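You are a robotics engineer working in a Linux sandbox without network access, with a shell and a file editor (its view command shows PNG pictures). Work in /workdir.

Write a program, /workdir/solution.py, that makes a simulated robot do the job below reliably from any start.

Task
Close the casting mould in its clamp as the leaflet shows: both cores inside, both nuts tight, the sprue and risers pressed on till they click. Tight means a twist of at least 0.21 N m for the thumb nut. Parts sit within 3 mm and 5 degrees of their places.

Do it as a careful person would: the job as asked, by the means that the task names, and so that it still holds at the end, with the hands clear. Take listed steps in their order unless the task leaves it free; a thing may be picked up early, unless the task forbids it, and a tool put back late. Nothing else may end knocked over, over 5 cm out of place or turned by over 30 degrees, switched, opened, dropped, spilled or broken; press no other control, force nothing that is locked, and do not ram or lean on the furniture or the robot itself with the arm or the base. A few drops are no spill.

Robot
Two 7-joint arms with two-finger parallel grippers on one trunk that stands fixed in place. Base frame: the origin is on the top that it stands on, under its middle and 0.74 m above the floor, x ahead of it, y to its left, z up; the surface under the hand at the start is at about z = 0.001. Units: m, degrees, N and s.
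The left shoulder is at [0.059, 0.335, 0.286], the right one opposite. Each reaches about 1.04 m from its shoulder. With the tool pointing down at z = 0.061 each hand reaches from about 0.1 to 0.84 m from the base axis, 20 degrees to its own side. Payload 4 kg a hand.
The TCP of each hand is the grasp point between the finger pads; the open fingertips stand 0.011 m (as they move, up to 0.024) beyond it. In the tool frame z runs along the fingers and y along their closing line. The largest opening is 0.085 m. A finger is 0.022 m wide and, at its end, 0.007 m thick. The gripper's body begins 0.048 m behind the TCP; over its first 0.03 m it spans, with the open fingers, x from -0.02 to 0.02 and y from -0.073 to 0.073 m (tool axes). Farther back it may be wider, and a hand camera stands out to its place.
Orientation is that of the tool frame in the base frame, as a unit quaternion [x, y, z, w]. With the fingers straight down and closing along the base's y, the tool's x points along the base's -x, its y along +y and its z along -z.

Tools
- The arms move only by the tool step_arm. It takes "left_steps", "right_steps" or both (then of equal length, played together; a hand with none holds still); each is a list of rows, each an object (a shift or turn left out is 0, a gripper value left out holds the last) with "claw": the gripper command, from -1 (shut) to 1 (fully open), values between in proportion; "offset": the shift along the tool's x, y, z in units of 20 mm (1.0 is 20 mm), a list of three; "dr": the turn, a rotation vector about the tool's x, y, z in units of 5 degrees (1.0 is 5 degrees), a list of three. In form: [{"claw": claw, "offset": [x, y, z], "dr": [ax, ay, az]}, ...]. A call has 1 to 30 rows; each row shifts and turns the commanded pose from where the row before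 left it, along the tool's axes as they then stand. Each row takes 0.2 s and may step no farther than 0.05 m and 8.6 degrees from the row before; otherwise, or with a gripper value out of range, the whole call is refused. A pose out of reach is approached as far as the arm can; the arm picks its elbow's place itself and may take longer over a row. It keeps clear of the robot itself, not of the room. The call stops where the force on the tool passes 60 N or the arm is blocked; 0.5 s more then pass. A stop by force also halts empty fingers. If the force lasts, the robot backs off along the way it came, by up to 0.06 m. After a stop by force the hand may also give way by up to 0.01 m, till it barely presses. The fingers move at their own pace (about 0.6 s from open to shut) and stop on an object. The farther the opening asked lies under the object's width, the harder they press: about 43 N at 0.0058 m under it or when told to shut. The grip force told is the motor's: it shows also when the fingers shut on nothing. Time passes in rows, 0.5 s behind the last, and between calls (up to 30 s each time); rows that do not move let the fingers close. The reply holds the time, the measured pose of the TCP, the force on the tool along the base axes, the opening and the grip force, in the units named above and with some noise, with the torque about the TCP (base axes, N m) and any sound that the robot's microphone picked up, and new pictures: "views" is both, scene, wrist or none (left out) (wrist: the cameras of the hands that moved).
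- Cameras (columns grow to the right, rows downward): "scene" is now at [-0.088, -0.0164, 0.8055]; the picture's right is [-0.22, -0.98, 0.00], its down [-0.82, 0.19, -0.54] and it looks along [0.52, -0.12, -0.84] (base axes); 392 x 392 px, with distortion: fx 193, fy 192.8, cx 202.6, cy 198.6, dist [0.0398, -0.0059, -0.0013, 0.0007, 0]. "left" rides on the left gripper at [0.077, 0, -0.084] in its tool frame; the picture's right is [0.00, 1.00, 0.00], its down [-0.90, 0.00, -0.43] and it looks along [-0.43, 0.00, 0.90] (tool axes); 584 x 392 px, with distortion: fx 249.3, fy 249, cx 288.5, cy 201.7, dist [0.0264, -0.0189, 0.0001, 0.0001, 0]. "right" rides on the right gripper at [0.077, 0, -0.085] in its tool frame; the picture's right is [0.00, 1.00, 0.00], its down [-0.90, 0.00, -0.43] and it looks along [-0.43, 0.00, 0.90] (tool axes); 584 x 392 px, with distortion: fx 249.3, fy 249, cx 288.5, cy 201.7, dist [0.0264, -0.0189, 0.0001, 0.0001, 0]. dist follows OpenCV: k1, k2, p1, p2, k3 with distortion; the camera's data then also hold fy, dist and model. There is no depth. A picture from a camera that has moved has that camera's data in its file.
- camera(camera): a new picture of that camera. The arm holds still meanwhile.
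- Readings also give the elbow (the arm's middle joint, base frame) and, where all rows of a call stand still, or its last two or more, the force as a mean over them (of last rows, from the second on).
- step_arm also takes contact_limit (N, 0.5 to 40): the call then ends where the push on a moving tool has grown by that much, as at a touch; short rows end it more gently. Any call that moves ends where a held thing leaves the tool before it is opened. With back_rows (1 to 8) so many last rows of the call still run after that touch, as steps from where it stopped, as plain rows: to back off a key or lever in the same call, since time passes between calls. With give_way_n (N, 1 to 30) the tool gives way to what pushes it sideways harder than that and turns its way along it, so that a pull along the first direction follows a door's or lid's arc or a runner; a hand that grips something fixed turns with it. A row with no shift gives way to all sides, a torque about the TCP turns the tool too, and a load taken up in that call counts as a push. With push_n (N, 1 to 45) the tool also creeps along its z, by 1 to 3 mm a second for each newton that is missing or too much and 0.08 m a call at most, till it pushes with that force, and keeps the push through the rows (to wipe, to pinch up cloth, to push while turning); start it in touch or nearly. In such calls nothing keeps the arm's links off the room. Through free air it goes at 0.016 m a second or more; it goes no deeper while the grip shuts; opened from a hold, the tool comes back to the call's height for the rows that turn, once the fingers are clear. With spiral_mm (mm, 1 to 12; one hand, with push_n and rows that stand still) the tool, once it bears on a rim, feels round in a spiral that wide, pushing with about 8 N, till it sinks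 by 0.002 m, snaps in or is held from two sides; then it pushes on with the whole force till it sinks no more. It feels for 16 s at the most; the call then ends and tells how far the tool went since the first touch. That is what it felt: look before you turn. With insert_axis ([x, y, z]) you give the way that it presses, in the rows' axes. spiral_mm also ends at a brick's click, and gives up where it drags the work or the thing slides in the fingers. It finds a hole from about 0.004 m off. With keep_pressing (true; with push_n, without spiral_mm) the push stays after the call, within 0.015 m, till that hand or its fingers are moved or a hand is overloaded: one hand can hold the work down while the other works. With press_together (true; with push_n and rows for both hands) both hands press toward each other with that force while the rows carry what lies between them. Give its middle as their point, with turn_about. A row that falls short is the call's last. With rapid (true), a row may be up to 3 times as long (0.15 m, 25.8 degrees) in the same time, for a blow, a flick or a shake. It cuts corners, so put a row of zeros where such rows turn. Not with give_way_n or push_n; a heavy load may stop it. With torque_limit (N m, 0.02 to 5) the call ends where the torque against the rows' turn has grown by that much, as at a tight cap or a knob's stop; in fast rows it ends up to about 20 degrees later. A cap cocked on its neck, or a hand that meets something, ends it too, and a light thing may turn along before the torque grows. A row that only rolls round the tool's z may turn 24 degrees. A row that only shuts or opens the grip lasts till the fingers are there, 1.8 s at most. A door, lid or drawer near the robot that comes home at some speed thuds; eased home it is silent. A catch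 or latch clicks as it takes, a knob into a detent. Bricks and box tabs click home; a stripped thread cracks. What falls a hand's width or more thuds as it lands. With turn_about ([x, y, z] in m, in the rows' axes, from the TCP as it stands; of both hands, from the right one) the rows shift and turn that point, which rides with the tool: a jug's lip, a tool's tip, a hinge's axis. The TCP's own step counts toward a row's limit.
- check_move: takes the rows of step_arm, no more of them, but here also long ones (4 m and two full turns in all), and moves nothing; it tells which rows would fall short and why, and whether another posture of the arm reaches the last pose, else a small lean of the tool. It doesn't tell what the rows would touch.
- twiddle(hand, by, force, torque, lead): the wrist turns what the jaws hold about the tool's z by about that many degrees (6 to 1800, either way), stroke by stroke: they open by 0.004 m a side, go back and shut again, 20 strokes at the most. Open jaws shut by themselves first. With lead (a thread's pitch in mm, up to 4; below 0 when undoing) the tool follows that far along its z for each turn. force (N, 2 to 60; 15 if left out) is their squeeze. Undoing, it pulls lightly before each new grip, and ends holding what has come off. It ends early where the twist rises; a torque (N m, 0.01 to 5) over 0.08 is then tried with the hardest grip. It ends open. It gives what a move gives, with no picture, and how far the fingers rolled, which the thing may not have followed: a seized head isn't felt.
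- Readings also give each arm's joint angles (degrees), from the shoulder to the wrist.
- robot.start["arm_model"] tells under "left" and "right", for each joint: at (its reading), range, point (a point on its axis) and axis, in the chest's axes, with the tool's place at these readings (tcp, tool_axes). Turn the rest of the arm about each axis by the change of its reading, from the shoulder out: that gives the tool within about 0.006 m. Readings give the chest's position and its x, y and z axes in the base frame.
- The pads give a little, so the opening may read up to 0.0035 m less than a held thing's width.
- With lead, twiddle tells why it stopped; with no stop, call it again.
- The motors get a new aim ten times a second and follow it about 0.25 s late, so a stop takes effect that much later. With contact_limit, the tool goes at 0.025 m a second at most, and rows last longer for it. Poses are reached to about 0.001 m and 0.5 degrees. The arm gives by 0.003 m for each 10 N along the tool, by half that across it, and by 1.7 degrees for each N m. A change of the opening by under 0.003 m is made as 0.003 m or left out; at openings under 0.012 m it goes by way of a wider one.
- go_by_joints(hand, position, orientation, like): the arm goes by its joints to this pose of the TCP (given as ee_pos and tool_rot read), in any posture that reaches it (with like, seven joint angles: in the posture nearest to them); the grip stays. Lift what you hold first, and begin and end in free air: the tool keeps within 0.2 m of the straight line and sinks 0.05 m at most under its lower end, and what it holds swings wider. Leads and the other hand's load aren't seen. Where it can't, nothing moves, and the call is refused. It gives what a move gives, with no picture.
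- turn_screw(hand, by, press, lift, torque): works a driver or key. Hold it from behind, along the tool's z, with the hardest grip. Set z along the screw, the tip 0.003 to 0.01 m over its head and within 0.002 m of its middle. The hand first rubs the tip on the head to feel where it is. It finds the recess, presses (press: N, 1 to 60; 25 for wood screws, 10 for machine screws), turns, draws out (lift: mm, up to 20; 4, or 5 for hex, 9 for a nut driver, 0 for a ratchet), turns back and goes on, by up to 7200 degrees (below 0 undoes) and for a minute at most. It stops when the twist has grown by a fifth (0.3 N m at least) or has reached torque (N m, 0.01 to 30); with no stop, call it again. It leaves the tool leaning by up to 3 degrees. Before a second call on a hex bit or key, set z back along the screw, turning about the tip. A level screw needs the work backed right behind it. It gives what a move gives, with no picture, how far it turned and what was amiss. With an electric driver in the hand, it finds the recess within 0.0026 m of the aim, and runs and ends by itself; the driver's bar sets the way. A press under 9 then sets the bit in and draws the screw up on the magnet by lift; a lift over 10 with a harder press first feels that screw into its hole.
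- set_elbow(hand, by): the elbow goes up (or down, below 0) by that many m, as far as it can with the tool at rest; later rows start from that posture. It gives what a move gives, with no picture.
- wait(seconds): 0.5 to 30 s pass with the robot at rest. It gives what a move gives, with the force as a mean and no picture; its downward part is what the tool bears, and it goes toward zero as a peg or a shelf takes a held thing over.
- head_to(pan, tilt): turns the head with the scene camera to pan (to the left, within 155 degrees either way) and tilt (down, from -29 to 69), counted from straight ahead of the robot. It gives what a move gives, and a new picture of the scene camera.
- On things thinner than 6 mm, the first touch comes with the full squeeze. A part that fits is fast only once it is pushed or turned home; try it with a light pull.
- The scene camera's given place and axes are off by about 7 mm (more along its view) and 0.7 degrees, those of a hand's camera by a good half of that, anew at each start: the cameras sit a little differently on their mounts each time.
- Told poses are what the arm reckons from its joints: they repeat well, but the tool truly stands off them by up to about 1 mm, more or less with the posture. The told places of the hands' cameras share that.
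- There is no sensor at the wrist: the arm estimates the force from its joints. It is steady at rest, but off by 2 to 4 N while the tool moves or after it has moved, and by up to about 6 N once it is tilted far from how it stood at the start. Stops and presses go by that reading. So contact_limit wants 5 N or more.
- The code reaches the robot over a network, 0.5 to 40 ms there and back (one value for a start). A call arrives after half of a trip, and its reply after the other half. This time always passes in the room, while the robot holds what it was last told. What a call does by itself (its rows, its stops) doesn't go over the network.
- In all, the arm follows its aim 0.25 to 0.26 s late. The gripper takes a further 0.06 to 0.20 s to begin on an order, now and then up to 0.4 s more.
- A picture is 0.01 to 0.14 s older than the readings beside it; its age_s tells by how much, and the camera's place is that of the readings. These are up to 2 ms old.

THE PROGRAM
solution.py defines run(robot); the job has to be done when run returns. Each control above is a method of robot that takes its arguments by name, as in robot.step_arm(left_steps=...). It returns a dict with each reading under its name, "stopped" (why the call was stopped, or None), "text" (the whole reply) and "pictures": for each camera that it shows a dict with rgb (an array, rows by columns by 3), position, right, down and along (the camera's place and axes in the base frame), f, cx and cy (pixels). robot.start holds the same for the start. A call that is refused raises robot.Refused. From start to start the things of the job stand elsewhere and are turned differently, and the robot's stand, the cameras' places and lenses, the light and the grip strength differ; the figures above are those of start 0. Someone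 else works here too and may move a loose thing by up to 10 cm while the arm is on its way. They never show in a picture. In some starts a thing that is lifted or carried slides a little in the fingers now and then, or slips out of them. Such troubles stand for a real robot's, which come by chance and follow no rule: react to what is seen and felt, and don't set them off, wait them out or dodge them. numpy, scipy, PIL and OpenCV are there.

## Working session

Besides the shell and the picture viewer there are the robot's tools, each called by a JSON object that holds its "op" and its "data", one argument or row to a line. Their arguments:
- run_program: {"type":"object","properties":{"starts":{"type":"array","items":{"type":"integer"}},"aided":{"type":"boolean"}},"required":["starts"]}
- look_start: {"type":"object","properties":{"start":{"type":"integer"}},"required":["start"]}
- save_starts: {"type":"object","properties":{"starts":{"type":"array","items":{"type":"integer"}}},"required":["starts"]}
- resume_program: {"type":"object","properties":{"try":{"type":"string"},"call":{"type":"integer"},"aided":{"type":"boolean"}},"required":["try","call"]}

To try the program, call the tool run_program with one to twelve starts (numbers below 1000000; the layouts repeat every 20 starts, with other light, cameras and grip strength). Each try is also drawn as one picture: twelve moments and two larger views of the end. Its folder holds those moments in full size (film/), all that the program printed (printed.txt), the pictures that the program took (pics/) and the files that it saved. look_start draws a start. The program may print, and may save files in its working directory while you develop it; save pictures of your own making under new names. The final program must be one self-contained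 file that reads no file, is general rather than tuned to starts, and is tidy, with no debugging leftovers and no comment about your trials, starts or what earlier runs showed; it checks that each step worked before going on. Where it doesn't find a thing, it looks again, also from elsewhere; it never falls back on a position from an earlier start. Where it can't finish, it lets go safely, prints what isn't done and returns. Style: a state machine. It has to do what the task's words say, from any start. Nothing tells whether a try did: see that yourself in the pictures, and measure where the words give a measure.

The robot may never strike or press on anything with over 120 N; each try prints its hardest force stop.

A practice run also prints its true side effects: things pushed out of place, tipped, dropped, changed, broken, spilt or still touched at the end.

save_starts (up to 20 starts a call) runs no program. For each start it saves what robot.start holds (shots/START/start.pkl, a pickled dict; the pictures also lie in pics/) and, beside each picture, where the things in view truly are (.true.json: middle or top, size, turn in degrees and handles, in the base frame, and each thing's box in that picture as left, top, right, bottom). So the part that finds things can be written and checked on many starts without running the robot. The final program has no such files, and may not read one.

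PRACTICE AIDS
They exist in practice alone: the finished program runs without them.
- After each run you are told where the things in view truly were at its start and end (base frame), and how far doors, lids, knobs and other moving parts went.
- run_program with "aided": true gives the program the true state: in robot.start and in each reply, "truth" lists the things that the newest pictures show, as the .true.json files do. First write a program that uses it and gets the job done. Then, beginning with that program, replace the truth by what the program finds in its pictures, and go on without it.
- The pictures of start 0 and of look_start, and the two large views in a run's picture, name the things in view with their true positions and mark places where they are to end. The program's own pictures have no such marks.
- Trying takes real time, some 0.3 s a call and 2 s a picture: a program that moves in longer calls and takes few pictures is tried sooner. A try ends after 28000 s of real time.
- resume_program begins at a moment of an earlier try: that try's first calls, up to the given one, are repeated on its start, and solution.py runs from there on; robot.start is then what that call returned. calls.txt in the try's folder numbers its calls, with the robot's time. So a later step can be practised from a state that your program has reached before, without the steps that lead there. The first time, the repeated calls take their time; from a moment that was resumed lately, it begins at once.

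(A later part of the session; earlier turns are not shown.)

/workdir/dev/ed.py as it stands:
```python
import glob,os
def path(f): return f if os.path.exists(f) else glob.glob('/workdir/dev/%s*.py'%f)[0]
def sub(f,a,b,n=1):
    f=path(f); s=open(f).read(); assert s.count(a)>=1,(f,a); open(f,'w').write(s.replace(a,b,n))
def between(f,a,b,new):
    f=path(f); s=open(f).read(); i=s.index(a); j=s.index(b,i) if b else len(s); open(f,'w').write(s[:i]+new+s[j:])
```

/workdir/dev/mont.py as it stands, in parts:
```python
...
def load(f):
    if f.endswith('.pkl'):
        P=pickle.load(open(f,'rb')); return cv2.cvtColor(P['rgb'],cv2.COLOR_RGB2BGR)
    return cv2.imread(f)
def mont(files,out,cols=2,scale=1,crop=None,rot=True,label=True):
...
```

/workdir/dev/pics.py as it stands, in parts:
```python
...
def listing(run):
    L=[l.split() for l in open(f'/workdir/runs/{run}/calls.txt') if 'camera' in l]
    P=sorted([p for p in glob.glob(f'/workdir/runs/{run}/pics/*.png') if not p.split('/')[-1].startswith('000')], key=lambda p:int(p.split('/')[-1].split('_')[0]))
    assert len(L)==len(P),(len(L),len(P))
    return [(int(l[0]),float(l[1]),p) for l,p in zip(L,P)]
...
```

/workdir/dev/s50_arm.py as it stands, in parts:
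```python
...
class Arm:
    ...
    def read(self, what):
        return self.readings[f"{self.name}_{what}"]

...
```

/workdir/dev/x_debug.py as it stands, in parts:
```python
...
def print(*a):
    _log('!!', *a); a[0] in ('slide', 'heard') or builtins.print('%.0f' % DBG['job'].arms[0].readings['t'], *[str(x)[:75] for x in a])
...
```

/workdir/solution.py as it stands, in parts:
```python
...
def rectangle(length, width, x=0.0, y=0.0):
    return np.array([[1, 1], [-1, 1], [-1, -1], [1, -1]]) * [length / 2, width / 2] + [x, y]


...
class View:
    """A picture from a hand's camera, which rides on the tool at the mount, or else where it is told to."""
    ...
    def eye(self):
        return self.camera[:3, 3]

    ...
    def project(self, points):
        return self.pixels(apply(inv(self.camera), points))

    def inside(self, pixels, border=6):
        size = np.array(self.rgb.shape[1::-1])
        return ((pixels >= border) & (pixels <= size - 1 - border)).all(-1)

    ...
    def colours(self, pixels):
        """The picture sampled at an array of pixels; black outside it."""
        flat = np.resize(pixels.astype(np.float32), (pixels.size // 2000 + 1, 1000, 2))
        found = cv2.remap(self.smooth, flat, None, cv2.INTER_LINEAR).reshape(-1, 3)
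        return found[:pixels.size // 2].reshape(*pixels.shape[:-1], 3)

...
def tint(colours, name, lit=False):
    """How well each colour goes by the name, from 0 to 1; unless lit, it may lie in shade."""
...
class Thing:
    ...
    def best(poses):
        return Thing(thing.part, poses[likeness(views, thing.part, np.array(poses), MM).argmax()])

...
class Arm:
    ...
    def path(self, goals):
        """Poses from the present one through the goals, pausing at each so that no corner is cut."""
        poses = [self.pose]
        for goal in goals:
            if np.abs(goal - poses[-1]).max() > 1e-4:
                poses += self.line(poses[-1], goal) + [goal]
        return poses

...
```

{"op": "run_program", "data": {
  "starts": [88,89,90,91,92,93,94,95,96,97,98,99]
}}

```text
start 88: the program ran to its end; ended at 1027 s after 593 calls; force stops 0; side effects: none; picture: runs/045_start88/film.png
truly, at the start (base frame, m): lower mould half middle [0.29, 0.128, 0.014], turned -30.0 degrees; window core middle [0.403, -0.241, 0.014], turned 66.0 degrees; window core middle [0.49, -0.112, 0.014], turned -54.0 degrees; upper mould half middle [0.444, 0.115, 0.016], turned 13.0 degrees; clamp bar middle [0.227, -0.167, 0.011], turned -7.0 degrees; thumb nut middle [0.463, 0.046, 0.01], turned -157.0 degrees; vent riser middle [0.489, -0.039, 0.009], turned 40.0 degrees; thumb nut middle [0.28, -0.084, 0.01], turned -174.0 degrees; vent riser middle [0.439, -0.075, 0.009], turned -122.0 degrees; pouring sprue middle [0.44, -0.18, 0.017], turned -176.0 degrees; model coal wagon middle [0.418, 0.275, 0.016], turned -94.0 degrees; mould leaflet middle [0.647, -0.011, 0.133], turned -89.0 degrees; model railway signal middle [0.493, 0.299,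 0.028], turned -90.0 degrees; loft floor middle [0.443, -0.396, 0.019], turned -87.0 degrees; long brick parapet middle [0.35, 0.32, 0.011], turned -90.0 degrees; sluice gate middle [0.348, -0.376, 0.022], turned -94.0 degrees
truly, at the end (base frame, m): lower mould half middle [0.388, -0.055, 0.024], turned -90.0 degrees; upper mould half middle [0.388, -0.054, 0.046], turned 90.0 degrees; clamp bar middle [0.387, -0.056, 0.069], turned -90.0 degrees; thumb nut middle [0.388, -0.113, 0.078], turned 158.0 degrees; vent riser middle [0.387, -0.083, 0.087], turned -81.0 degrees; thumb nut middle [0.388, 0.003, 0.078], turned 102.0 degrees; vent riser middle [0.387, -0.029, 0.087], turned -39.0 degrees; pouring sprue middle [0.387, -0.056, 0.09], turned -35.0 degrees; model poplar tree middle [0.383, -0.511, 0.039], turned -85.0 degrees; stone window wall middle [0.298, -0.491, 0.026], turned -92.0 degrees; stone door wall middle [0.248, -0.491, 0.026], turned -88.0 degrees; viaduct deck middle [0.263, 0.585, 0.013], turned -90.0 degrees; scenic river base middle [0.393, 0.585, 0.01], turned -90.0 degrees; millstone middle [0.253, -0.611, 0.008], turned -90.0 degrees; short stone wall middle [0.278, -0.401, 0.026], turned 0.0 degrees; scenic mill base middle [0.373, -0.681, 0.027], turned -90.0 degrees
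The mould is closed.

start 89: the program ran to its end; ended at 956 s after 584 calls; force stops 0; side effects: none; picture: runs/045_start89/film.png
truly, at the start (base frame, m): lower mould half middle [0.22, 0.173, 0.014], turned -102.0 degrees; window core middle [0.301, 0.15, 0.014], turned -109.0 degrees; window core middle [0.431, -0.163, 0.014], turned 171.0 degrees; upper mould half middle [0.381, 0.2, 0.016], turned 145.0 degrees; clamp bar middle [0.24, -0.124, 0.011], turned -51.0 degrees; thumb nut middle [0.23, -0.003, 0.01], turned 129.0 degrees; vent riser middle [0.351, -0.171, 0.009], turned -59.0 degrees; thumb nut middle [0.416, -0.075, 0.01], turned 27.0 degrees; vent riser middle [0.287, 0.068, 0.009], turned 21.0 degrees; pouring sprue middle [0.487, 0.156, 0.017], turned 89.0 degrees; mould leaflet middle [0.647, 0.117, 0.133], turned -89.0 degrees; sluice gate middle [0.348, -0.276, 0.022], turned -94.0 degrees; short stone wall middle [0.278, -0.251, 0.026], turned 0.0 degrees; short stone wall middle [0.278, -0.301, 0.026], turned 0.0 degrees; loft floor middle [0.443, -0.296, 0.019], turned -87.0 degrees; model poplar tree middle [0.383, -0.411, 0.039], turned -85.0 degrees
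truly, at the end (base frame, m): lower mould half middle [0.388, 0.045, 0.024], turned -90.0 degrees; upper mould half middle [0.387, 0.044, 0.046], turned 90.0 degrees; clamp bar middle [0.388, 0.045, 0.069], turned -90.0 degrees; thumb nut middle [0.388, 0.103, 0.078], turned -14.0 degrees; vent riser middle [0.388, 0.072, 0.087], turned -65.0 degrees; thumb nut middle [0.388, -0.013, 0.078], turned -69.0 degrees; vent riser middle [0.388, 0.018, 0.087], turned -49.0 degrees; pouring sprue middle [0.388, 0.045, 0.09], turned 3.0 degrees; scenic mill base middle [0.373, -0.581, 0.027], turned -90.0 degrees; model poplar tree middle [0.383, -0.411, 0.039], turned -85.0 degrees; millstone middle [0.253, -0.511, 0.008], turned -90.0 degrees; model steam engine middle [0.418, 0.475, 0.022], turned -85.0 degrees; stone window wall middle [0.298, -0.391, 0.026], turned -92.0 degrees; stone door wall middle [0.248, -0.391, 0.026], turned -88.0 degrees; long brick parapet middle [0.308, 0.42, 0.011], turned -89.0 degrees; viaduct deck middle [0.263, 0.685, 0.013], turned -90.0 degrees
The mould is closed.

start 90: the program ran to its end; ended at 1014 s after 602 calls; force stops 1, the hardest at 60 N; side effects: none; picture: runs/045_start90/film.png
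truly, at the start (base frame, m): lower mould half middle [0.216, 0.171, 0.014], turned -7.0 degrees; window core middle [0.471, -0.129, 0.014], turned 42.0 degrees; window core middle [0.469, -0.092, 0.014], turned -15.0 degrees; upper mould half middle [0.449, 0.201, 0.016], turned 47.0 degrees; clamp bar middle [0.228, -0.209, 0.011], turned 166.0 degrees; thumb nut middle [0.501, 0.013, 0.01], turned 86.0 degrees; vent riser middle [0.224, -0.047, 0.009], turned 51.0 degrees; thumb nut middle [0.229, 0.1, 0.01], turned -76.0 degrees; vent riser middle [0.239, 0.037, 0.009], turned -46.0 degrees; pouring sprue middle [0.4, 0.098, 0.017], turned 163.0 degrees; loft floor middle [0.443, -0.346, 0.019], turned -87.0 degrees; sluice gate middle [0.348, -0.326, 0.022], turned -94.0 degrees; short stone wall middle [0.278, -0.301, 0.026], turned 0.0 degrees; model coal wagon middle [0.418, 0.325, 0.016], turned -94.0 degrees; model poplar tree middle [0.383, -0.461, 0.039], turned -85.0 degrees; mould leaflet middle [0.647, -0.005, 0.133], turned -91.0 degrees
truly, at the end (base frame, m): lower mould half middle [0.388, -0.005, 0.024], turned 90.0 degrees; upper mould half middle [0.388, -0.004, 0.046], turned 90.0 degrees; clamp bar middle [0.388, -0.006, 0.069], turned 90.0 degrees; thumb nut middle [0.388, 0.053, 0.078], turned -17.0 degrees; vent riser middle [0.388, -0.033, 0.087], turned -51.0 degrees; thumb nut middle [0.388, -0.063, 0.078], turned -152.0 degrees; vent riser middle [0.388, 0.021, 0.087], turned 112.0 degrees; pouring sprue middle [0.388, -0.006, 0.09], turned 39.0 degrees; model poplar tree middle [0.383, -0.461, 0.039], turned -85.0 degrees; stone window wall middle [0.298, -0.441, 0.026], turned -92.0 degrees; millstone middle [0.253, -0.561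, 0.008], turned -90.0 degrees; stone door wall middle [0.248, -0.441, 0.026], turned -88.0 degrees; viaduct deck middle [0.263, 0.635, 0.013], turned -90.0 degrees; scenic mill base middle [0.373, -0.631, 0.027], turned -90.0 degrees; scenic river base middle [0.393, 0.635, 0.01], turned -90.0 degrees; model steam engine middle [0.418, 0.425, 0.022], turned -85.0 degrees
The mould is closed.

start 91: the program ran to its end; ended at 961 s after 590 calls; force stops 0; side effects: none; picture: runs/045_start91/film.png
truly, at the start (base frame, m): lower mould half middle [0.213, 0.06, 0.014], turned -82.0 degrees; window core middle [0.466, -0.033, 0.014], turned 49.0 degrees; window core middle [0.509, 0.099, 0.014], turned 44.0 degrees; upper mould half middle [0.285, 0.262, 0.016], turned 158.0 degrees; clamp bar middle [0.211, -0.143, 0.011], turned 18.0 degrees; thumb nut middle [0.475, -0.136, 0.01], turned 37.0 degrees; vent riser middle [0.268, 0.174, 0.009], turned -130.0 degrees; thumb nut middle [0.483, 0.056, 0.01], turned -164.0 degrees; vent riser middle [0.321, -0.108, 0.009], turned 15.0 degrees; pouring sprue middle [0.296, 0.019, 0.017], turned -61.0 degrees; sluice gate middle [0.348, -0.276, 0.022], turned -94.0 degrees; loft floor middle [0.443, -0.296, 0.019], turned -87.0 degrees; short stone wall middle [0.278, -0.251, 0.026], turned 0.0 degrees; model coal wagon middle [0.418, 0.375, 0.016], turned -94.0 degrees; short stone wall middle [0.278, -0.301, 0.026], turned 0.0 degrees; mould leaflet middle [0.642, 0.045, 0.133], turned -90.0 degrees
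truly, at the end (base frame, m): lower mould half middle [0.388, 0.045, 0.024], turned -90.0 degrees; upper mould half middle [0.388, 0.046, 0.046], turned 90.0 degrees; clamp bar middle [0.388, 0.044, 0.069], turned 90.0 degrees; thumb nut middle [0.388, -0.013, 0.078], turned -43.0 degrees; vent riser middle [0.388, 0.017, 0.087], turned 25.0 degrees; thumb nut middle [0.388, 0.103, 0.078], turned 121.0 degrees; vent riser middle [0.388, 0.071, 0.087], turned -106.0 degrees; pouring sprue middle [0.388, 0.044, 0.09], turned -17.0 degrees; scenic mill base middle [0.373, -0.581, 0.027], turned -90.0 degrees; millstone middle [0.253, -0.511, 0.008], turned -90.0 degrees; model poplar tree middle [0.383, -0.411, 0.039], turned -85.0 degrees; model steam engine middle [0.418, 0.475, 0.022], turned -85.0 degrees; stone window wall middle [0.298, -0.391, 0.026], turned -92.0 degrees; long brick parapet middle [0.308, 0.42, 0.011], turned -89.0 degrees; viaduct deck middle [0.263, 0.685, 0.013], turned -90.0 degrees; long brick parapet middle [0.35, 0.42, 0.011], turned -90.0 degrees
approach: the core is no longer where it was
The mould is closed.

start 92: the program ran to its end; ended at 1059 s after 626 calls; force stops 0; side effects: none; picture: runs/045_start92/film.png
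truly, at the start (base frame, m): lower mould half middle [0.448, -0.005, 0.014], turned -78.0 degrees; window core middle [0.424, 0.124, 0.014], turned -48.0 degrees; window core middle [0.379, 0.137, 0.014], turned 42.0 degrees; upper mould half middle [0.288, 0.153, 0.016], turned 19.0 degrees; clamp bar middle [0.243, -0.077, 0.011], turned 93.0 degrees; thumb nut middle [0.182, -0.14, 0.01], turned 36.0 degrees; vent riser middle [0.261, 0.055, 0.009], turned -128.0 degrees; thumb nut middle [0.384, -0.222, 0.01], turned -77.0 degrees; vent riser middle [0.312, -0.172, 0.009], turned 174.0 degrees; pouring sprue middle [0.427, -0.141, 0.017], turned -166.0 degrees; mould leaflet middle [0.598, -0.007, 0.133], turned -90.0 degrees; loft floor middle [0.393, -0.346, 0.019], turned -87.0 degrees; sluice gate middle [0.298, -0.326, 0.022], turned -94.0 degrees; short stone wall middle [0.228, -0.301, 0.026], turned 0.0 degrees; model coal wagon middle [0.368, 0.325, 0.016], turned -94.0 degrees; short stone wall middle [0.228, -0.351, 0.026], turned 0.0 degrees
truly, at the end (base frame, m): lower mould half middle [0.338, -0.005, 0.024], turned -90.0 degrees; upper mould half middle [0.338, -0.005, 0.046], turned 90.0 degrees; clamp bar middle [0.337, -0.004, 0.069], turned 90.0 degrees; thumb nut middle [0.338, -0.063, 0.078], turned -13.0 degrees; vent riser middle [0.337, 0.023, 0.087], turned -113.0 degrees; thumb nut middle [0.338, 0.053, 0.078], turned -150.0 degrees; vent riser middle [0.337, -0.031, 0.087], turned -115.0 degrees; pouring sprue middle [0.337, -0.004, 0.09], turned -59.0 degrees; model poplar tree middle [0.333, -0.461, 0.039], turned -85.0 degrees; stone window wall middle [0.248, -0.441, 0.026], turned -92.0 degrees; scenic mill base middle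 [0.323, -0.631, 0.027], turned -90.0 degrees; scenic river base middle [0.343, 0.635, 0.01], turned -90.0 degrees; model steam engine middle [0.368, 0.425, 0.022], turned -85.0 degrees; millstone middle [0.203, -0.561, 0.008], turned -90.0 degrees; stone door wall middle [0.198, -0.441, 0.026], turned -88.0 degrees; viaduct deck middle [0.213, 0.635, 0.013], turned -90.0 degrees
carry: the right arm fell short of its goal (stopped in row 5 (right hand): the held thing left the tool; the commanded pose is now the measured one)
check: the upper mould half is not seen to be in its seat
carry: the left arm fell short of its goal (stopped in row 26 (left hand): the held thing left the tool; the commanded pose is now the measured one)
The mould is closed.

start 93: the program ran to its end; ended at 970 s after 583 calls; force stops 1, the hardest at 60 N; side effects: none; picture: runs/045_start93/film.png
truly, at the start (base frame, m): lower mould half middle [0.241, 0.17, 0.014], turned -56.0 degrees; window core middle [0.336, 0.123, 0.014], turned 28.0 degrees; window core middle [0.413, -0.148, 0.014], turned 7.0 degrees; upper mould half middle [0.162, 0.024, 0.015], turned 37.0 degrees; clamp bar middle [0.197, -0.091, 0.011], turned 12.0 degrees; thumb nut middle [0.295, -0.254, 0.009], turned 146.0 degrees; vent riser middle [0.243, 0.047, 0.009], turned 138.0 degrees; thumb nut middle [0.316, -0.129, 0.01], turned -110.0 degrees; vent riser middle [0.439, 0.054, 0.009], turned 174.0 degrees; pouring sprue middle [0.444, -0.204, 0.017], turned 135.0 degrees; mould leaflet middle [0.597, 0.01, 0.133], turned -89.0 degrees; model coal wagon middle [0.368, 0.325, 0.016], turned -94.0 degrees; model railway signal middle [0.443, 0.349, 0.028], turned -90.0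 degrees; loft floor middle [0.393, -0.346, 0.019], turned -87.0 degrees; sluice gate middle [0.298, -0.326, 0.022], turned -94.0 degrees; long brick parapet middle [0.3, 0.37, 0.011], turned -90.0 degrees
truly, at the end (base frame, m): lower mould half middle [0.338, -0.005, 0.024], turned -90.0 degrees; upper mould half middle [0.338, -0.004, 0.046], turned 90.0 degrees; clamp bar middle [0.338, -0.005, 0.069], turned 90.0 degrees; thumb nut middle [0.338, 0.053, 0.078], turned 71.0 degrees; vent riser middle [0.338, -0.032, 0.087], turned -112.0 degrees; thumb nut middle [0.338, -0.063, 0.078], turned -152.0 degrees; vent riser middle [0.338, 0.022, 0.087], turned 23.0 degrees; pouring sprue middle [0.338, -0.005, 0.09], turned -37.0 degrees; model poplar tree middle [0.333, -0.461, 0.039], turned -85.0 degrees; stone window wall middle [0.248, -0.441, 0.026], turned -92.0 degrees; scenic mill base middle [0.323, -0.631, 0.027], turned -90.0 degrees; scenic river base middle [0.343, 0.635, 0.01], turned -90.0 degrees; model steam engine middle [0.368, 0.425, 0.022], turned -85.0 degrees; millstone middle [0.203, -0.561, 0.008], turned -90.0 degrees; viaduct deck middle [0.213, 0.635, 0.013], turned -90.0 degrees; stone door wall middle [0.198, -0.441, 0.026], turned -88.0 degrees
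The mould is closed.

start 94: the program ran to its end; ended at 1066 s after 628 calls; force stops 0; side effects: none; picture: runs/045_start94/film.png
truly, at the start (base frame, m): lower mould half middle [0.245, 0.017, 0.014], turned -85.0 degrees; window core middle [0.314, -0.224, 0.014], turned -40.0 degrees; window core middle [0.441, -0.289, 0.014], turned -150.0 degrees; upper mould half middle [0.433, 0.021, 0.016], turned 4.0 degrees; clamp bar middle [0.206, -0.313, 0.011], turned -129.0 degrees; thumb nut middle [0.238, -0.072, 0.01], turned 164.0 degrees; vent riser middle [0.411, -0.229, 0.009], turned -58.0 degrees; thumb nut middle [0.221, -0.189, 0.01], turned -121.0 degrees; pouring sprue middle [0.32, 0.031, 0.017], turned 38.0 degrees; mould leaflet middle [0.592, -0.105, 0.133], turned -90.0 degrees; model poplar tree middle [0.333, -0.561, 0.039], turned -85.0 degrees; watermill leaflet middle [0.592, -0.731, 0.133], turned -90.0 degrees; loft floor middle [0.393, -0.446, 0.019], turned -87.0 degrees; stone window wall middle [0.248, -0.541, 0.026], turned -92.0 degrees; sluice gate middle [0.298, -0.426, 0.022], turned -94.0 degrees; scenic mill base middle [0.323, -0.731, 0.027], turned -90.0 degrees
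truly, at the end (base frame, m): lower mould half middle [0.338, -0.105, 0.024], turned -90.0 degrees; upper mould half middle [0.338, -0.106, 0.046], turned 90.0 degrees; clamp bar middle [0.338, -0.106, 0.069], turned -90.0 degrees; thumb nut middle [0.338, -0.163, 0.078], turned 71.0 degrees; vent riser middle [0.338, -0.079, 0.087], turned -98.0 degrees; thumb nut middle [0.338, -0.047, 0.078], turned 175.0 degrees; vent riser middle [0.338, -0.133, 0.087], turned -79.0 degrees; pouring sprue middle [0.338, -0.106, 0.09], turned -85.0 degrees; model poplar tree middle [0.333, -0.561, 0.039], turned -85.0 degrees; stone window wall middle [0.248, -0.541, 0.026], turned -92.0 degrees; stone door wall middle [0.198, -0.541, 0.026], turned -88.0 degrees; scenic river base middle [0.343, 0.535, 0.01], turned -90.0 degrees; short stone wall middle [0.228, -0.451, 0.026], turned 0.0 degrees; sluice gate middle [0.298, -0.426, 0.022], turned -94.0 degrees; viaduct deck middle [0.213, 0.535, 0.013], turned -90.0 degrees; loft floor middle [0.393, -0.446, 0.019], turned -87.0 degrees
The mould is closed.

start 95: the program ran to its end; ended at 1001 s after 593 calls; force stops 0; side effects: none; picture: runs/045_start95/film.png
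truly, at the start (base frame, m): lower mould half middle [0.118, 0.209, 0.014], turned 8.0 degrees; window core middle [0.33, -0.14, 0.014], turned -92.0 degrees; window core middle [0.363, 0.19, 0.014], turned -148.0 degrees; upper mould half middle [0.265, 0.159, 0.016], turned 131.0 degrees; clamp bar middle [0.19, -0.057, 0.011], turned -93.0 degrees; thumb nut middle [0.281, -0.172, 0.01], turned -55.0 degrees; vent riser middle [0.189, 0.078, 0.009], turned -75.0 degrees; thumb nut middle [0.374, -0.05, 0.01], turned 133.0 degrees; vent riser middle [0.215, -0.192, 0.009], turned -3.0 degrees; pouring sprue middle [0.39, 0.107, 0.017], turned -54.0 degrees; mould leaflet middle [0.549, 0.036, 0.133], turned -91.0 degrees; model coal wagon middle [0.318, 0.325, 0.016], turned -94.0 degrees; model railway signal middle [0.393, 0.349, 0.028], turned -90.0 degrees; model steam engine middle [0.318, 0.425, 0.022], turned -85.0 degrees; model lamp post middle [0.393, 0.435, 0.027], turned -90.0 degrees; long brick parapet middle [0.25, 0.37, 0.011], turned -90.0 degrees
truly, at the end (base frame, m): lower mould half middle [0.288, -0.005, 0.024], turned 90.0 degrees; upper mould half middle [0.288, -0.005, 0.046], turned 90.0 degrees; clamp bar middle [0.287, -0.005, 0.069], turned -90.0 degrees; thumb nut middle [0.288, -0.063, 0.078], turned -116.0 degrees; vent riser middle [0.287, -0.032, 0.087], turned 112.0 degrees; thumb nut middle [0.288, 0.053, 0.078], turned 78.0 degrees; vent riser middle [0.287, 0.022, 0.087], turned -49.0 degrees; pouring sprue middle [0.287, -0.005, 0.09], turned 85.0 degrees; model poplar tree middle [0.283, -0.461, 0.039], turned -85.0 degrees; model steam engine middle [0.318, 0.425, 0.022], turned -85.0 degrees; scenic mill base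 middle [0.273, -0.631, 0.027], turned -90.0 degrees; scenic river base middle [0.293, 0.635, 0.01], turned -90.0 degrees; viaduct leaflet middle [0.542, 0.635, 0.133], turned -90.0 degrees; watermill leaflet middle [0.542, -0.631, 0.133], turned -90.0 degrees; model lamp post middle [0.393, 0.435, 0.027], turned -90.0 degrees; stone window wall middle [0.198, -0.441, 0.026], turned -92.0 degrees
The mould is closed.

start 96: the program ran to its end; ended at 1095 s after 626 calls; force stops 0; side effects: none; picture: runs/045_start96/film.png
truly, at the start (base frame, m): lower mould half middle [0.391, 0.119, 0.014], turned -102.0 degrees; window core middle [0.315, -0.098, 0.014], turned 162.0 degrees; window core middle [0.348, 0.238, 0.014], turned -100.0 degrees; upper mould half middle [0.191, 0.19, 0.016], turned 154.0 degrees; clamp bar middle [0.121, -0.124, 0.011], turned -138.0 degrees; thumb nut middle [0.4, -0.03, 0.01], turned 86.0 degrees; thumb nut middle [0.297, 0.188, 0.01], turned 123.0 degrees; vent riser middle [0.355, 0.027, 0.009], turned 106.0 degrees; pouring sprue middle [0.228, -0.009, 0.017], turned -11.0 degrees; mould leaflet middle [0.547, 0.089, 0.133], turned -89.0 degrees; model railway signal middle [0.393, 0.399, 0.028], turned -90.0 degrees; model lamp post middle [0.393, 0.485, 0.027], turned -90.0 degrees; model coal wagon middle [0.318, 0.375, 0.016], turned -94.0 degrees; model steam engine middle [0.318, 0.475, 0.022], turned -85.0 degrees; viaduct leaflet middle [0.542, 0.685, 0.133], turned -90.0 degrees; loft floor middle [0.343, -0.296, 0.019], turned -87.0 degrees
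truly, at the end (base frame, m): lower mould half middle [0.288, 0.045, 0.024], turned -90.0 degrees; upper mould half middle [0.287, 0.045, 0.046], turned 90.0 degrees; clamp bar middle [0.289, 0.045, 0.069], turned -90.0 degrees; thumb nut middle [0.288, 0.103, 0.078], turned -11.0 degrees; vent riser middle [0.289, 0.018, 0.087], turned -8.0 degrees; thumb nut middle [0.288, -0.013, 0.078], turned -4.0 degrees; pouring sprue middle [0.289, 0.045, 0.09], turned 83.0 degrees; model steam engine middle [0.318, 0.475, 0.022], turned -85.0 degrees; scenic mill base middle [0.273, -0.581, 0.027], turned -90.0 degrees; model poplar tree middle [0.283, -0.411, 0.039], turned -85.0 degrees; watermill leaflet middle [0.542, -0.581, 0.133], turned -90.0 degrees; model lamp post middle [0.393, 0.485, 0.027], turned -90.0 degrees; scenic river base middle [0.293, 0.685, 0.01], turned -90.0 degrees; viaduct leaflet middle [0.542, 0.685, 0.133], turned -90.0 degrees; long brick parapet middle [0.25, 0.42, 0.011], turned -90.0 degrees; model coal wagon middle [0.318, 0.375, 0.016], turned -94.0 degrees
approach: the core is no longer where it was
The mould is closed.

start 97: the program ran to its end; ended at 1078 s after 640 calls; force stops 0; side effects: none; picture: runs/045_start97/film.png
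truly, at the start (base frame, m): lower mould half middle [0.16, 0.187, 0.014], turned -177.0 degrees; window core middle [0.408, -0.167, 0.014], turned -64.0 degrees; window core middle [0.26, 0.16, 0.014], turned -59.0 degrees; upper mould half middle [0.171, 0.074, 0.015], turned -48.0 degrees; clamp bar middle [0.17, -0.113, 0.011], turned 72.0 degrees; thumb nut middle [0.446, 0.026, 0.01], turned 149.0 degrees; vent riser middle [0.438, 0.097, 0.009], turned -116.0 degrees; thumb nut middle [0.3, -0.109, 0.01], turned -151.0 degrees; vent riser middle [0.256, 0.05, 0.009], turned 113.0 degrees; pouring sprue middle [0.412, -0.082, 0.017], turned 124.0 degrees; mould leaflet middle [0.594, 0.06, 0.133], turned -90.0 degrees; model coal wagon middle [0.368, 0.375, 0.016], turned -94.0 degrees; model railway signal middle [0.443, 0.399, 0.028], turned -90.0 degrees; long brick parapet middle [0.3, 0.42, 0.011], turned -90.0 degrees; loft floor middle [0.393, -0.296, 0.019], turned -87.0 degrees; long brick parapet middle [0.258, 0.42, 0.011], turned -89.0 degrees
truly, at the end (base frame, m): lower mould half middle [0.338, 0.045, 0.024], turned -90.0 degrees; upper mould half middle [0.338, 0.046, 0.046], turned -90.0 degrees; clamp bar middle [0.338, 0.046, 0.069], turned 90.0 degrees; thumb nut middle [0.338, 0.103, 0.078], turned 47.0 degrees; vent riser middle [0.338, 0.073, 0.087], turned -55.0 degrees; thumb nut middle [0.338, -0.013, 0.078], turned 127.0 degrees; vent riser middle [0.338, 0.019, 0.087], turned -83.0 degrees; pouring sprue middle [0.338, 0.046, 0.09], turned -8.0 degrees; model steam engine middle [0.368, 0.475, 0.022], turned -85.0 degrees; scenic mill base middle [0.323, -0.581, 0.027], turned -90.0 degrees; model poplar tree middle [0.333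, -0.411, 0.039], turned -85.0 degrees; model lamp post middle [0.443, 0.485, 0.027], turned -90.0 degrees; long brick parapet middle [0.3, 0.42, 0.011], turned -90.0 degrees; long brick parapet middle [0.258, 0.42, 0.011], turned -89.0 degrees; millstone middle [0.203, -0.511, 0.008], turned -90.0 degrees; scenic river base middle [0.343, 0.685, 0.01], turned -90.0 degrees
carry: the riser is not between the fingers
The mould is closed.

start 98: the program ran to its end; ended at 1028 s after 594 calls; force stops 0; side effects: none; picture: runs/045_start98/film.png
truly, at the start (base frame, m): lower mould half middle [0.417, 0.163, 0.014], turned 180.0 degrees; window core middle [0.51, 0.029, 0.014], turned -63.0 degrees; window core middle [0.51, -0.086, 0.014], turned 132.0 degrees; upper mould half middle [0.479, 0.251, 0.016], turned 157.0 degrees; clamp bar middle [0.217, -0.079, 0.011], turned -23.0 degrees; thumb nut middle [0.234, 0.15, 0.01], turned -121.0 degrees; vent riser middle [0.278, 0.081, 0.009], turned -13.0 degrees; thumb nut middle [0.462, 0.026, 0.01], turned 42.0 degrees; vent riser middle [0.516, 0.172, 0.009], turned -125.0 degrees; pouring sprue middle [0.354, -0.157, 0.017], turned 60.0 degrees; sluice gate middle [0.348, -0.276, 0.022], turned -94.0 degrees; loft floor middle [0.443, -0.296, 0.019], turned -87.0 degrees; model railway signal middle [0.493, 0.399, 0.028], turned -90.0 degrees; short stone wall middle [0.278, -0.251, 0.026], turned 0.0 degrees; model coal wagon middle [0.418, 0.375, 0.016], turned -94.0 degrees; model lamp post middle [0.493, 0.485, 0.027], turned -90.0 degrees
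truly, at the end (base frame, m): lower mould half middle [0.388, 0.045, 0.024], turned -90.0 degrees; upper mould half middle [0.387, 0.045, 0.046], turned 90.0 degrees; clamp bar middle [0.388, 0.046, 0.069], turned -90.0 degrees; thumb nut middle [0.388, -0.013, 0.078], turned 175.0 degrees; vent riser middle [0.388, 0.019, 0.087], turned 22.0 degrees; thumb nut middle [0.388, 0.103, 0.078], turned -37.0 degrees; vent riser middle [0.388, 0.073, 0.087], turned 65.0 degrees; pouring sprue middle [0.388, 0.046, 0.09], turned -14.0 degrees; scenic mill base middle [0.373, -0.581, 0.027], turned -90.0 degrees; millstone middle [0.253, -0.511, 0.008], turned -90.0 degrees; model poplar tree middle [0.383, -0.411, 0.039], turned -85.0 degrees; model steam engine middle [0.418, 0.475, 0.022], turned -85.0 degrees; stone window wall middle [0.298, -0.391, 0.026], turned -92.0 degrees; long brick parapet middle [0.308, 0.42, 0.011], turned -89.0 degrees; long brick parapet middle [0.35, 0.42, 0.011], turned -90.0 degrees; viaduct deck middle [0.263, 0.685, 0.013], turned -90.0 degrees
carry: the left arm fell short of its goal (stopped in row 6 (left hand): the held thing left the tool; the commanded pose is now the measured one)
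The mould is closed.

start 99: the program ran to its end; ended at 901 s after 545 calls; force stops 0; side effects: none; picture: runs/045_start99/film.png
truly, at the start (base frame, m): lower mould half middle [0.244, 0.133, 0.014], turned -19.0 degrees; window core middle [0.247, -0.182, 0.014], turned 106.0 degrees; window core middle [0.438, 0.195, 0.014], turned 56.0 degrees; upper mould half middle [0.33, 0.251, 0.016], turned -56.0 degrees; clamp bar middle [0.232, -0.085, 0.011], turned -91.0 degrees; thumb nut middle [0.376, -0.105, 0.01], turned 98.0 degrees; vent riser middle [0.269, 0.042, 0.009], turned 60.0 degrees; thumb nut middle [0.368, -0.165, 0.01], turned 0.0 degrees; vent riser middle [0.288, -0.105, 0.009], turned 132.0 degrees; pouring sprue middle [0.483, -0.12, 0.017], turned -15.0 degrees; sluice gate middle [0.348, -0.276, 0.022], turned -94.0 degrees; loft floor middle [0.443, -0.296, 0.019], turned -87.0 degrees; short stone wall middle [0.278, -0.251, 0.026], turned 0.0 degrees; model coal wagon middle [0.418, 0.375, 0.016], turned -94.0 degrees; short stone wall middle [0.278, -0.301, 0.026], turned 0.0 degrees; mould leaflet middle [0.642, 0.045, 0.133], turned -90.0 degrees
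truly, at the end (base frame, m): lower mould half middle [0.388, 0.045, 0.024], turned 90.0 degrees; upper mould half middle [0.387, 0.046, 0.046], turned -90.0 degrees; clamp bar middle [0.387, 0.045, 0.069], turned -90.0 degrees; thumb nut middle [0.388, -0.013, 0.078], turned 56.0 degrees; vent riser middle [0.387, 0.018, 0.087], turned -74.0 degrees; thumb nut middle [0.388, 0.103, 0.078], turned -80.0 degrees; vent riser middle [0.387, 0.072, 0.087], turned 7.0 degrees; pouring sprue middle [0.387, 0.045, 0.09], turned -12.0 degrees; scenic mill base middle [0.373, -0.581, 0.027], turned -90.0 degrees; millstone middle [0.253, -0.511, 0.008], turned -90.0 degrees; model poplar tree middle [0.383, -0.411, 0.039], turned -85.0 degrees; model steam engine middle [0.418, 0.475, 0.022], turned -85.0 degrees; stone window wall middle [0.298, -0.391, 0.026], turned -92.0 degrees; long brick parapet middle [0.308, 0.42, 0.011], turned -89.0 degrees; viaduct deck middle [0.263, 0.685, 0.013], turned -90.0 degrees; long brick parapet middle [0.35, 0.42, 0.011], turned -90.0 degrees
The mould is closed.
```

View /workdir/runs/045_start96/film.png

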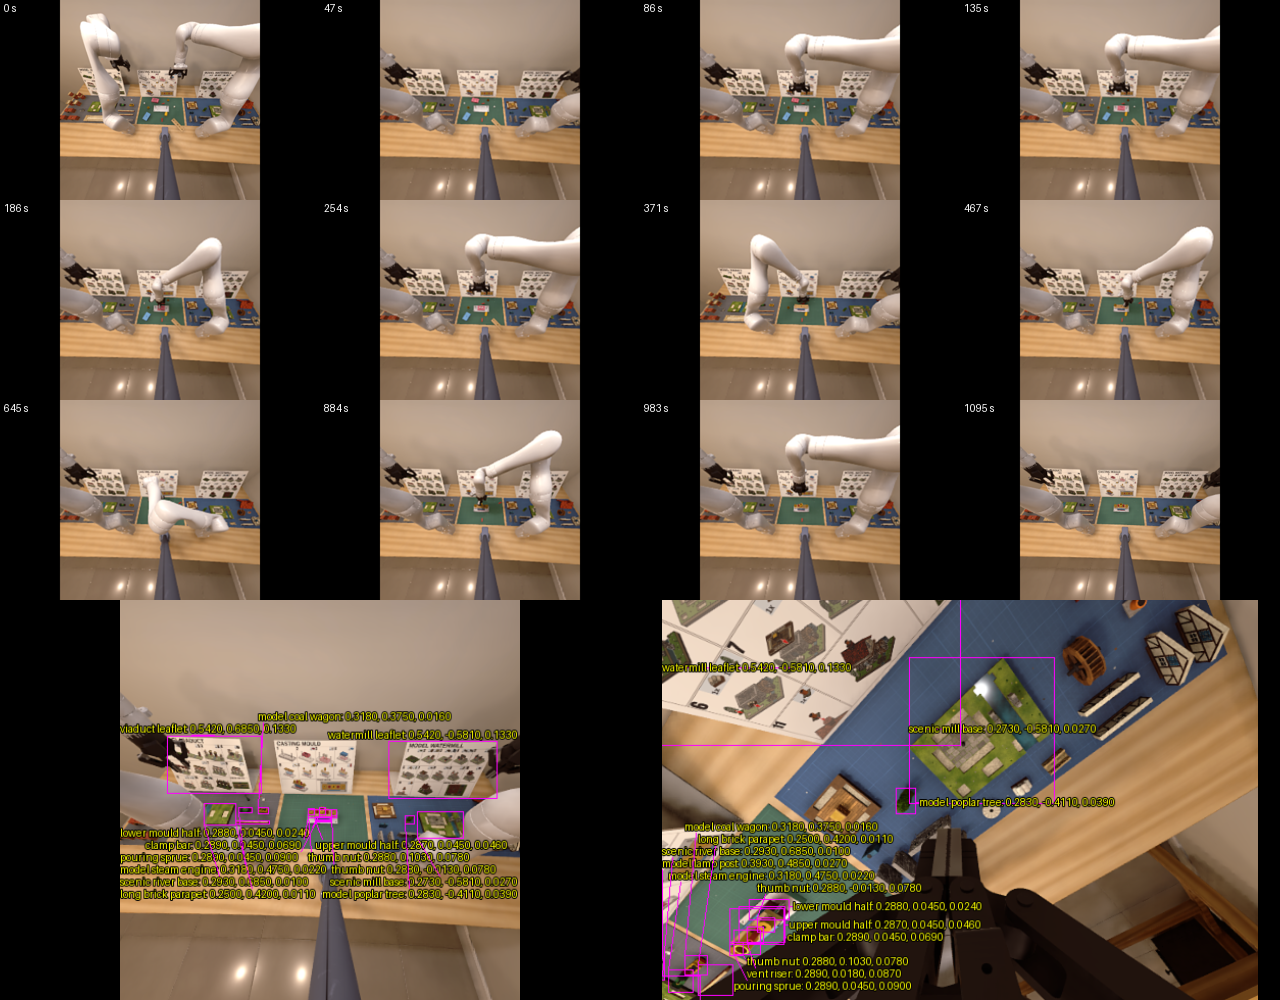

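```bash
cd /workdir; ls runs/045_start96 runs/045_start96/film; ls runs/045_start96/pics | head -8; cat dev/pics.py; head -5 runs/045_start96/calls.txt | cut -c1-300; cat runs/045_start96/printed.txt
```

```text
runs/045_start96:
calls.txt
film
film.png
pics
printed.txt
solution.py

runs/045_start96/film:
00_0s.png
01_47s.png
02_86s.png
03_135s.png
04_186s.png
05_254s.png
06_371s.png
07_467s.png
08_645s.png
09_884s.png
10_983s.png
11_1095s.png
000_left.json
000_left.png
000_right.json
000_right.png
000_scene.json
000_scene.png
011_left.json
011_left.png
"""pics.py RUN t0 t1 [cols scale]: montage of the program's pictures between two times"""
import sys,glob,cv2,json,numpy as np
sys.path.insert(0,'/workdir/dev')
from mont import mont
def listing(run):
    L=[l.split() for l in open(f'/workdir/runs/{run}/calls.txt') if 'camera' in l]
    P=sorted([p for p in glob.glob(f'/workdir/runs/{run}/pics/*.png') if not p.split('/')[-1].startswith('000')], key=lambda p:int(p.split('/')[-1].split('_')[0]))
    assert len(L)==len(P),(len(L),len(P))
    return [(int(l[0]),float(l[1]),p) for l,p in zip(L,P)]
if __name__=='__main__':
    run,t0,t1=sys.argv[1],float(sys.argv[2]),float(sys.argv[3])
    cols=int(sys.argv[4]) if len(sys.argv)>4 else 3; sc=float(sys.argv[5]) if len(sys.argv)>5 else .75
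    ims=[]
    for c,t,p in listing(run):
        if t0<=t<=t1:
            im=cv2.rotate(cv2.imread(p),cv2.ROTATE_180); im=cv2.resize(im,None,fx=sc,fy=sc,interpolation=cv2.INTER_AREA if sc<1 else cv2.INTER_CUBIC)
            cv2.putText(im,f'c{c} t{t} '+p.split('/')[-1][:-4],(3,14),0,0.5,(0,255,255),1); ims.append(im)
    mont(ims,'/workdir/a.png',cols,rot=False)
1 1.3 s step_arm
2 2.4 s step_arm
3 10.9 s go_by_joints
4 11.7 s step_arm
5 12.8 s step_arm
approach: the core is no longer where it was
The mould is closed.
```

```bash
cd /workdir; cat dev/mont.py; python3 - <<'E'
import cv2
im=cv2.imread('runs/045_start96/film/11_1095s.png'); print(im.shape)
E
cat runs/045_start96/pics/011_left.json | head -c 900; grep -c . runs/045_start96/calls.txt
```

```text
import cv2,sys,numpy as np,pickle
def load(f):
    if f.endswith('.pkl'):
        P=pickle.load(open(f,'rb')); return cv2.cvtColor(P['rgb'],cv2.COLOR_RGB2BGR)
    return cv2.imread(f)
def mont(files,out,cols=2,scale=1,crop=None,rot=True,label=True):
    ims=[]
    for f in files:
        im=load(f) if isinstance(f,str) else f
        if crop: im=im[crop[1]:crop[3],crop[0]:crop[2]]
        if rot: im=cv2.rotate(im,cv2.ROTATE_180)
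        im=cv2.resize(im,None,fx=scale,fy=scale,interpolation=cv2.INTER_CUBIC)
        if label and isinstance(f,str): cv2.putText(im,f.split('/')[-1][:-4],(3,14),0,0.5,(0,255,255),1)
        ims.append(im)
    H=max(i.shape[0] for i in ims);W=max(i.shape[1] for i in ims)
    ims=[cv2.copyMakeBorder(i,0,H-i.shape[0],0,W-i.shape[1],cv2.BORDER_CONSTANT) for i in ims]
    while len(ims)%cols: ims.append(np.zeros_like(ims[0]))
    cv2.imwrite(out,np.vstack([np.hstack(ims[i:i+cols]) for i in range(0,len(ims),cols)]))
if __name__=='__main__':
    import argparse
    a=argparse.ArgumentParser();a.add_argument('f',nargs='+');a.add_argument('-o',default='/workdir/a.png');a.add_argument('-c',type=int,default=2);a.add_argument('-s',type=float,default=1);a.add_argument('-k');a.add_argument('-n',action='store_true')
    a=a.parse_args()
    mont(a.f,a.o,a.c,a.s,list(map(int,a.k.split(','))) if a.k else None,not a.n)
(400, 640, 3)
{"position": [0.4063, 0.0001, 0.416], "right": [0.0019, -1.0, -0.0014], "down": [-0.9042, -0.0023, 0.4272], "along": [-0.4272, 0.0004, -0.9042], "f": 249.3, "cx": 288.5, "cy": 201.7, "fy": 249.0, "dist": [0.0264, -0.0189, 0.0001, 0.0001, 0], "model": "radial", "age_s": 0.076}626
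```

```bash
cd /workdir; cat > dev/verify.py <<'E'
"""verify.py RUNPREFIX start:x,y ... : crops of the two cores in the lower half and of the end state"""
import sys,json,glob,cv2,numpy as np
sys.path[:0]=['/workdir','/workdir/dev']
from mont import mont
from pics import listing
import solution as S
def view(p):
    j=json.load(open(p[:-4]+'.json')); j['rgb']=cv2.cvtColor(cv2.imread(p),cv2.COLOR_BGR2RGB)
    v=S.View(j,np.eye(4),0.085); v.covers=[]; return v
def crop(v,c,r,label):
    px=v.project(np.array([c]))[0]; R=int(v.focal[0]*r/np.linalg.norm(v.eye-c))
    im=cv2.copyMakeBorder(cv2.cvtColor(v.rgb,cv2.COLOR_RGB2BGR),400,400,400,400,cv2.BORDER_CONSTANT)
    x,y=px.astype(int)+400; im=cv2.resize(cv2.rotate(im[y-R:y+R,x-R:x+R],cv2.ROTATE_180),(220,220),interpolation=cv2.INTER_CUBIC)
    cv2.putText(im,label,(3,14),0,0.5,(0,255,255),1); return im
ims=[]
for a in sys.argv[2:]:
    s,xy=a.split(':'); x,y=map(float,xy.split(',')); run=f'{sys.argv[1]}_start{s}'
    L=listing(run); best=None
    g=np.c_[S.rectangle(.066,.042)[:,::-1]+[x,y],np.full(4,.036)]
    for c,t,p in L:
        v=view(p)
        if np.linalg.norm(v.eye-[x,y,.04])<.3 and v.inside(v.project(g)).all():
            if (S.tint(v.colours(v.project(g)),'pink')>.5).mean()>=.5 and np.linalg.norm(v.eye[:2]-[x,y])<.1 and v.eye[2]<.2: best=(v,t)
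    ims.append(crop(best[0],np.array([x,y,.04]),.06,f'{s} t{best[1]:.0f}'))
    v=view(L[-1][2]); ims.append(crop(v,np.array([x,y,.08]),.085,f'{s} t{L[-1][1]:.0f}'))
mont(ims,'/workdir/a.png',6,rot=False)
E
python3 dev/verify.py 045 88:.388,-.055 89:.388,.045 90:.388,-.005 91:.388,.045 92:.338,-.005 93:.338,-.005 94:.338,-.105 95:.288,-.005 96:.288,.045 97:.338,.045 98:.388,.045 99:.388,.045
python3 - <<'E'
import cv2
im=cv2.imread('/workdir/runs/045_start96/film/11_1095s.png'); cv2.imwrite('/workdir/b.png',cv2.resize(im[180:260,270:380],None,fx=8,fy=8,interpolation=cv2.INTER_CUBIC))
E
```

```text
(no output)
```

View /workdir/a.png

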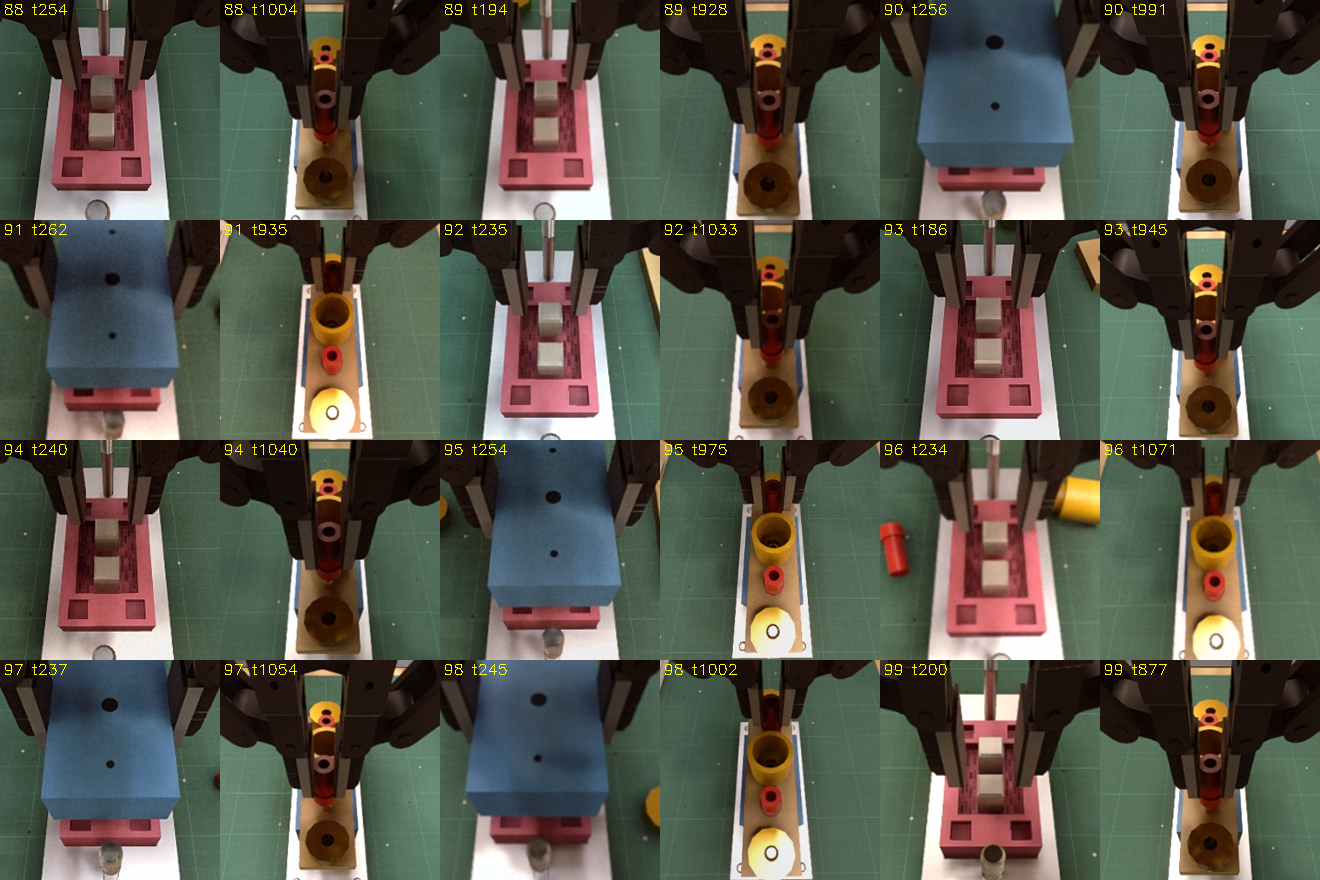

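View /workdir/b.png

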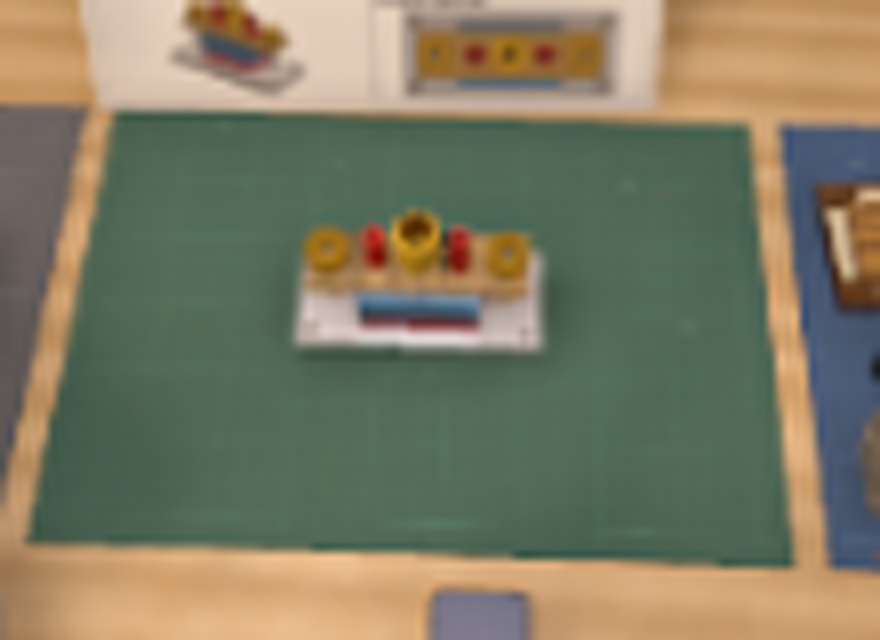

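```bash
cd /workdir; python3 - <<'E'
exec(open('/workdir/dev/ed.py').read())
sub('/workdir/dev/verify.py',">.5).mean()>=.5 and",">.5).mean()>=.5 and (S.tint(v.colours(v.project(np.array([[x,y-.012,.046],[x,y+.012,.046]]))),'blue')<.5).all() and")
sub('/workdir/dev/verify.py',"v=view(L[-1][2]); ims.append(crop(v,np.array([x,y,.08]),.085,f'{s} t{L[-1][1]:.0f}'))",
"""f=sorted(glob.glob(f'/workdir/runs/{run}/film/*.png'))[-1]; im=cv2.imread(f); h,w=im.shape[:2]
    hs=cv2.cvtColor(im,cv2.COLOR_BGR2HSV); m=((hs[...,0]>45)&(hs[...,0]<90)&(hs[...,1]>35)).astype(np.uint8); m[:,:w//2-90]=0; m[:,w//2+90:]=0
    n,lab,st,cen=cv2.connectedComponentsWithStats(m); cx,cy=cen[1+st[1:,4].argmax()].astype(int)
    ims.append(cv2.resize(im[cy-48:cy+42,cx-45:cx+45],(220,220),interpolation=cv2.INTER_CUBIC))""")
E
python3 dev/verify.py 045 88:.388,-.055 89:.388,.045 90:.388,-.005 91:.388,.045 92:.338,-.005 93:.338,-.005 94:.338,-.105 95:.288,-.005 96:.288,.045 97:.338,.045 98:.388,.045 99:.388,.045
```

```text
(no output)
```

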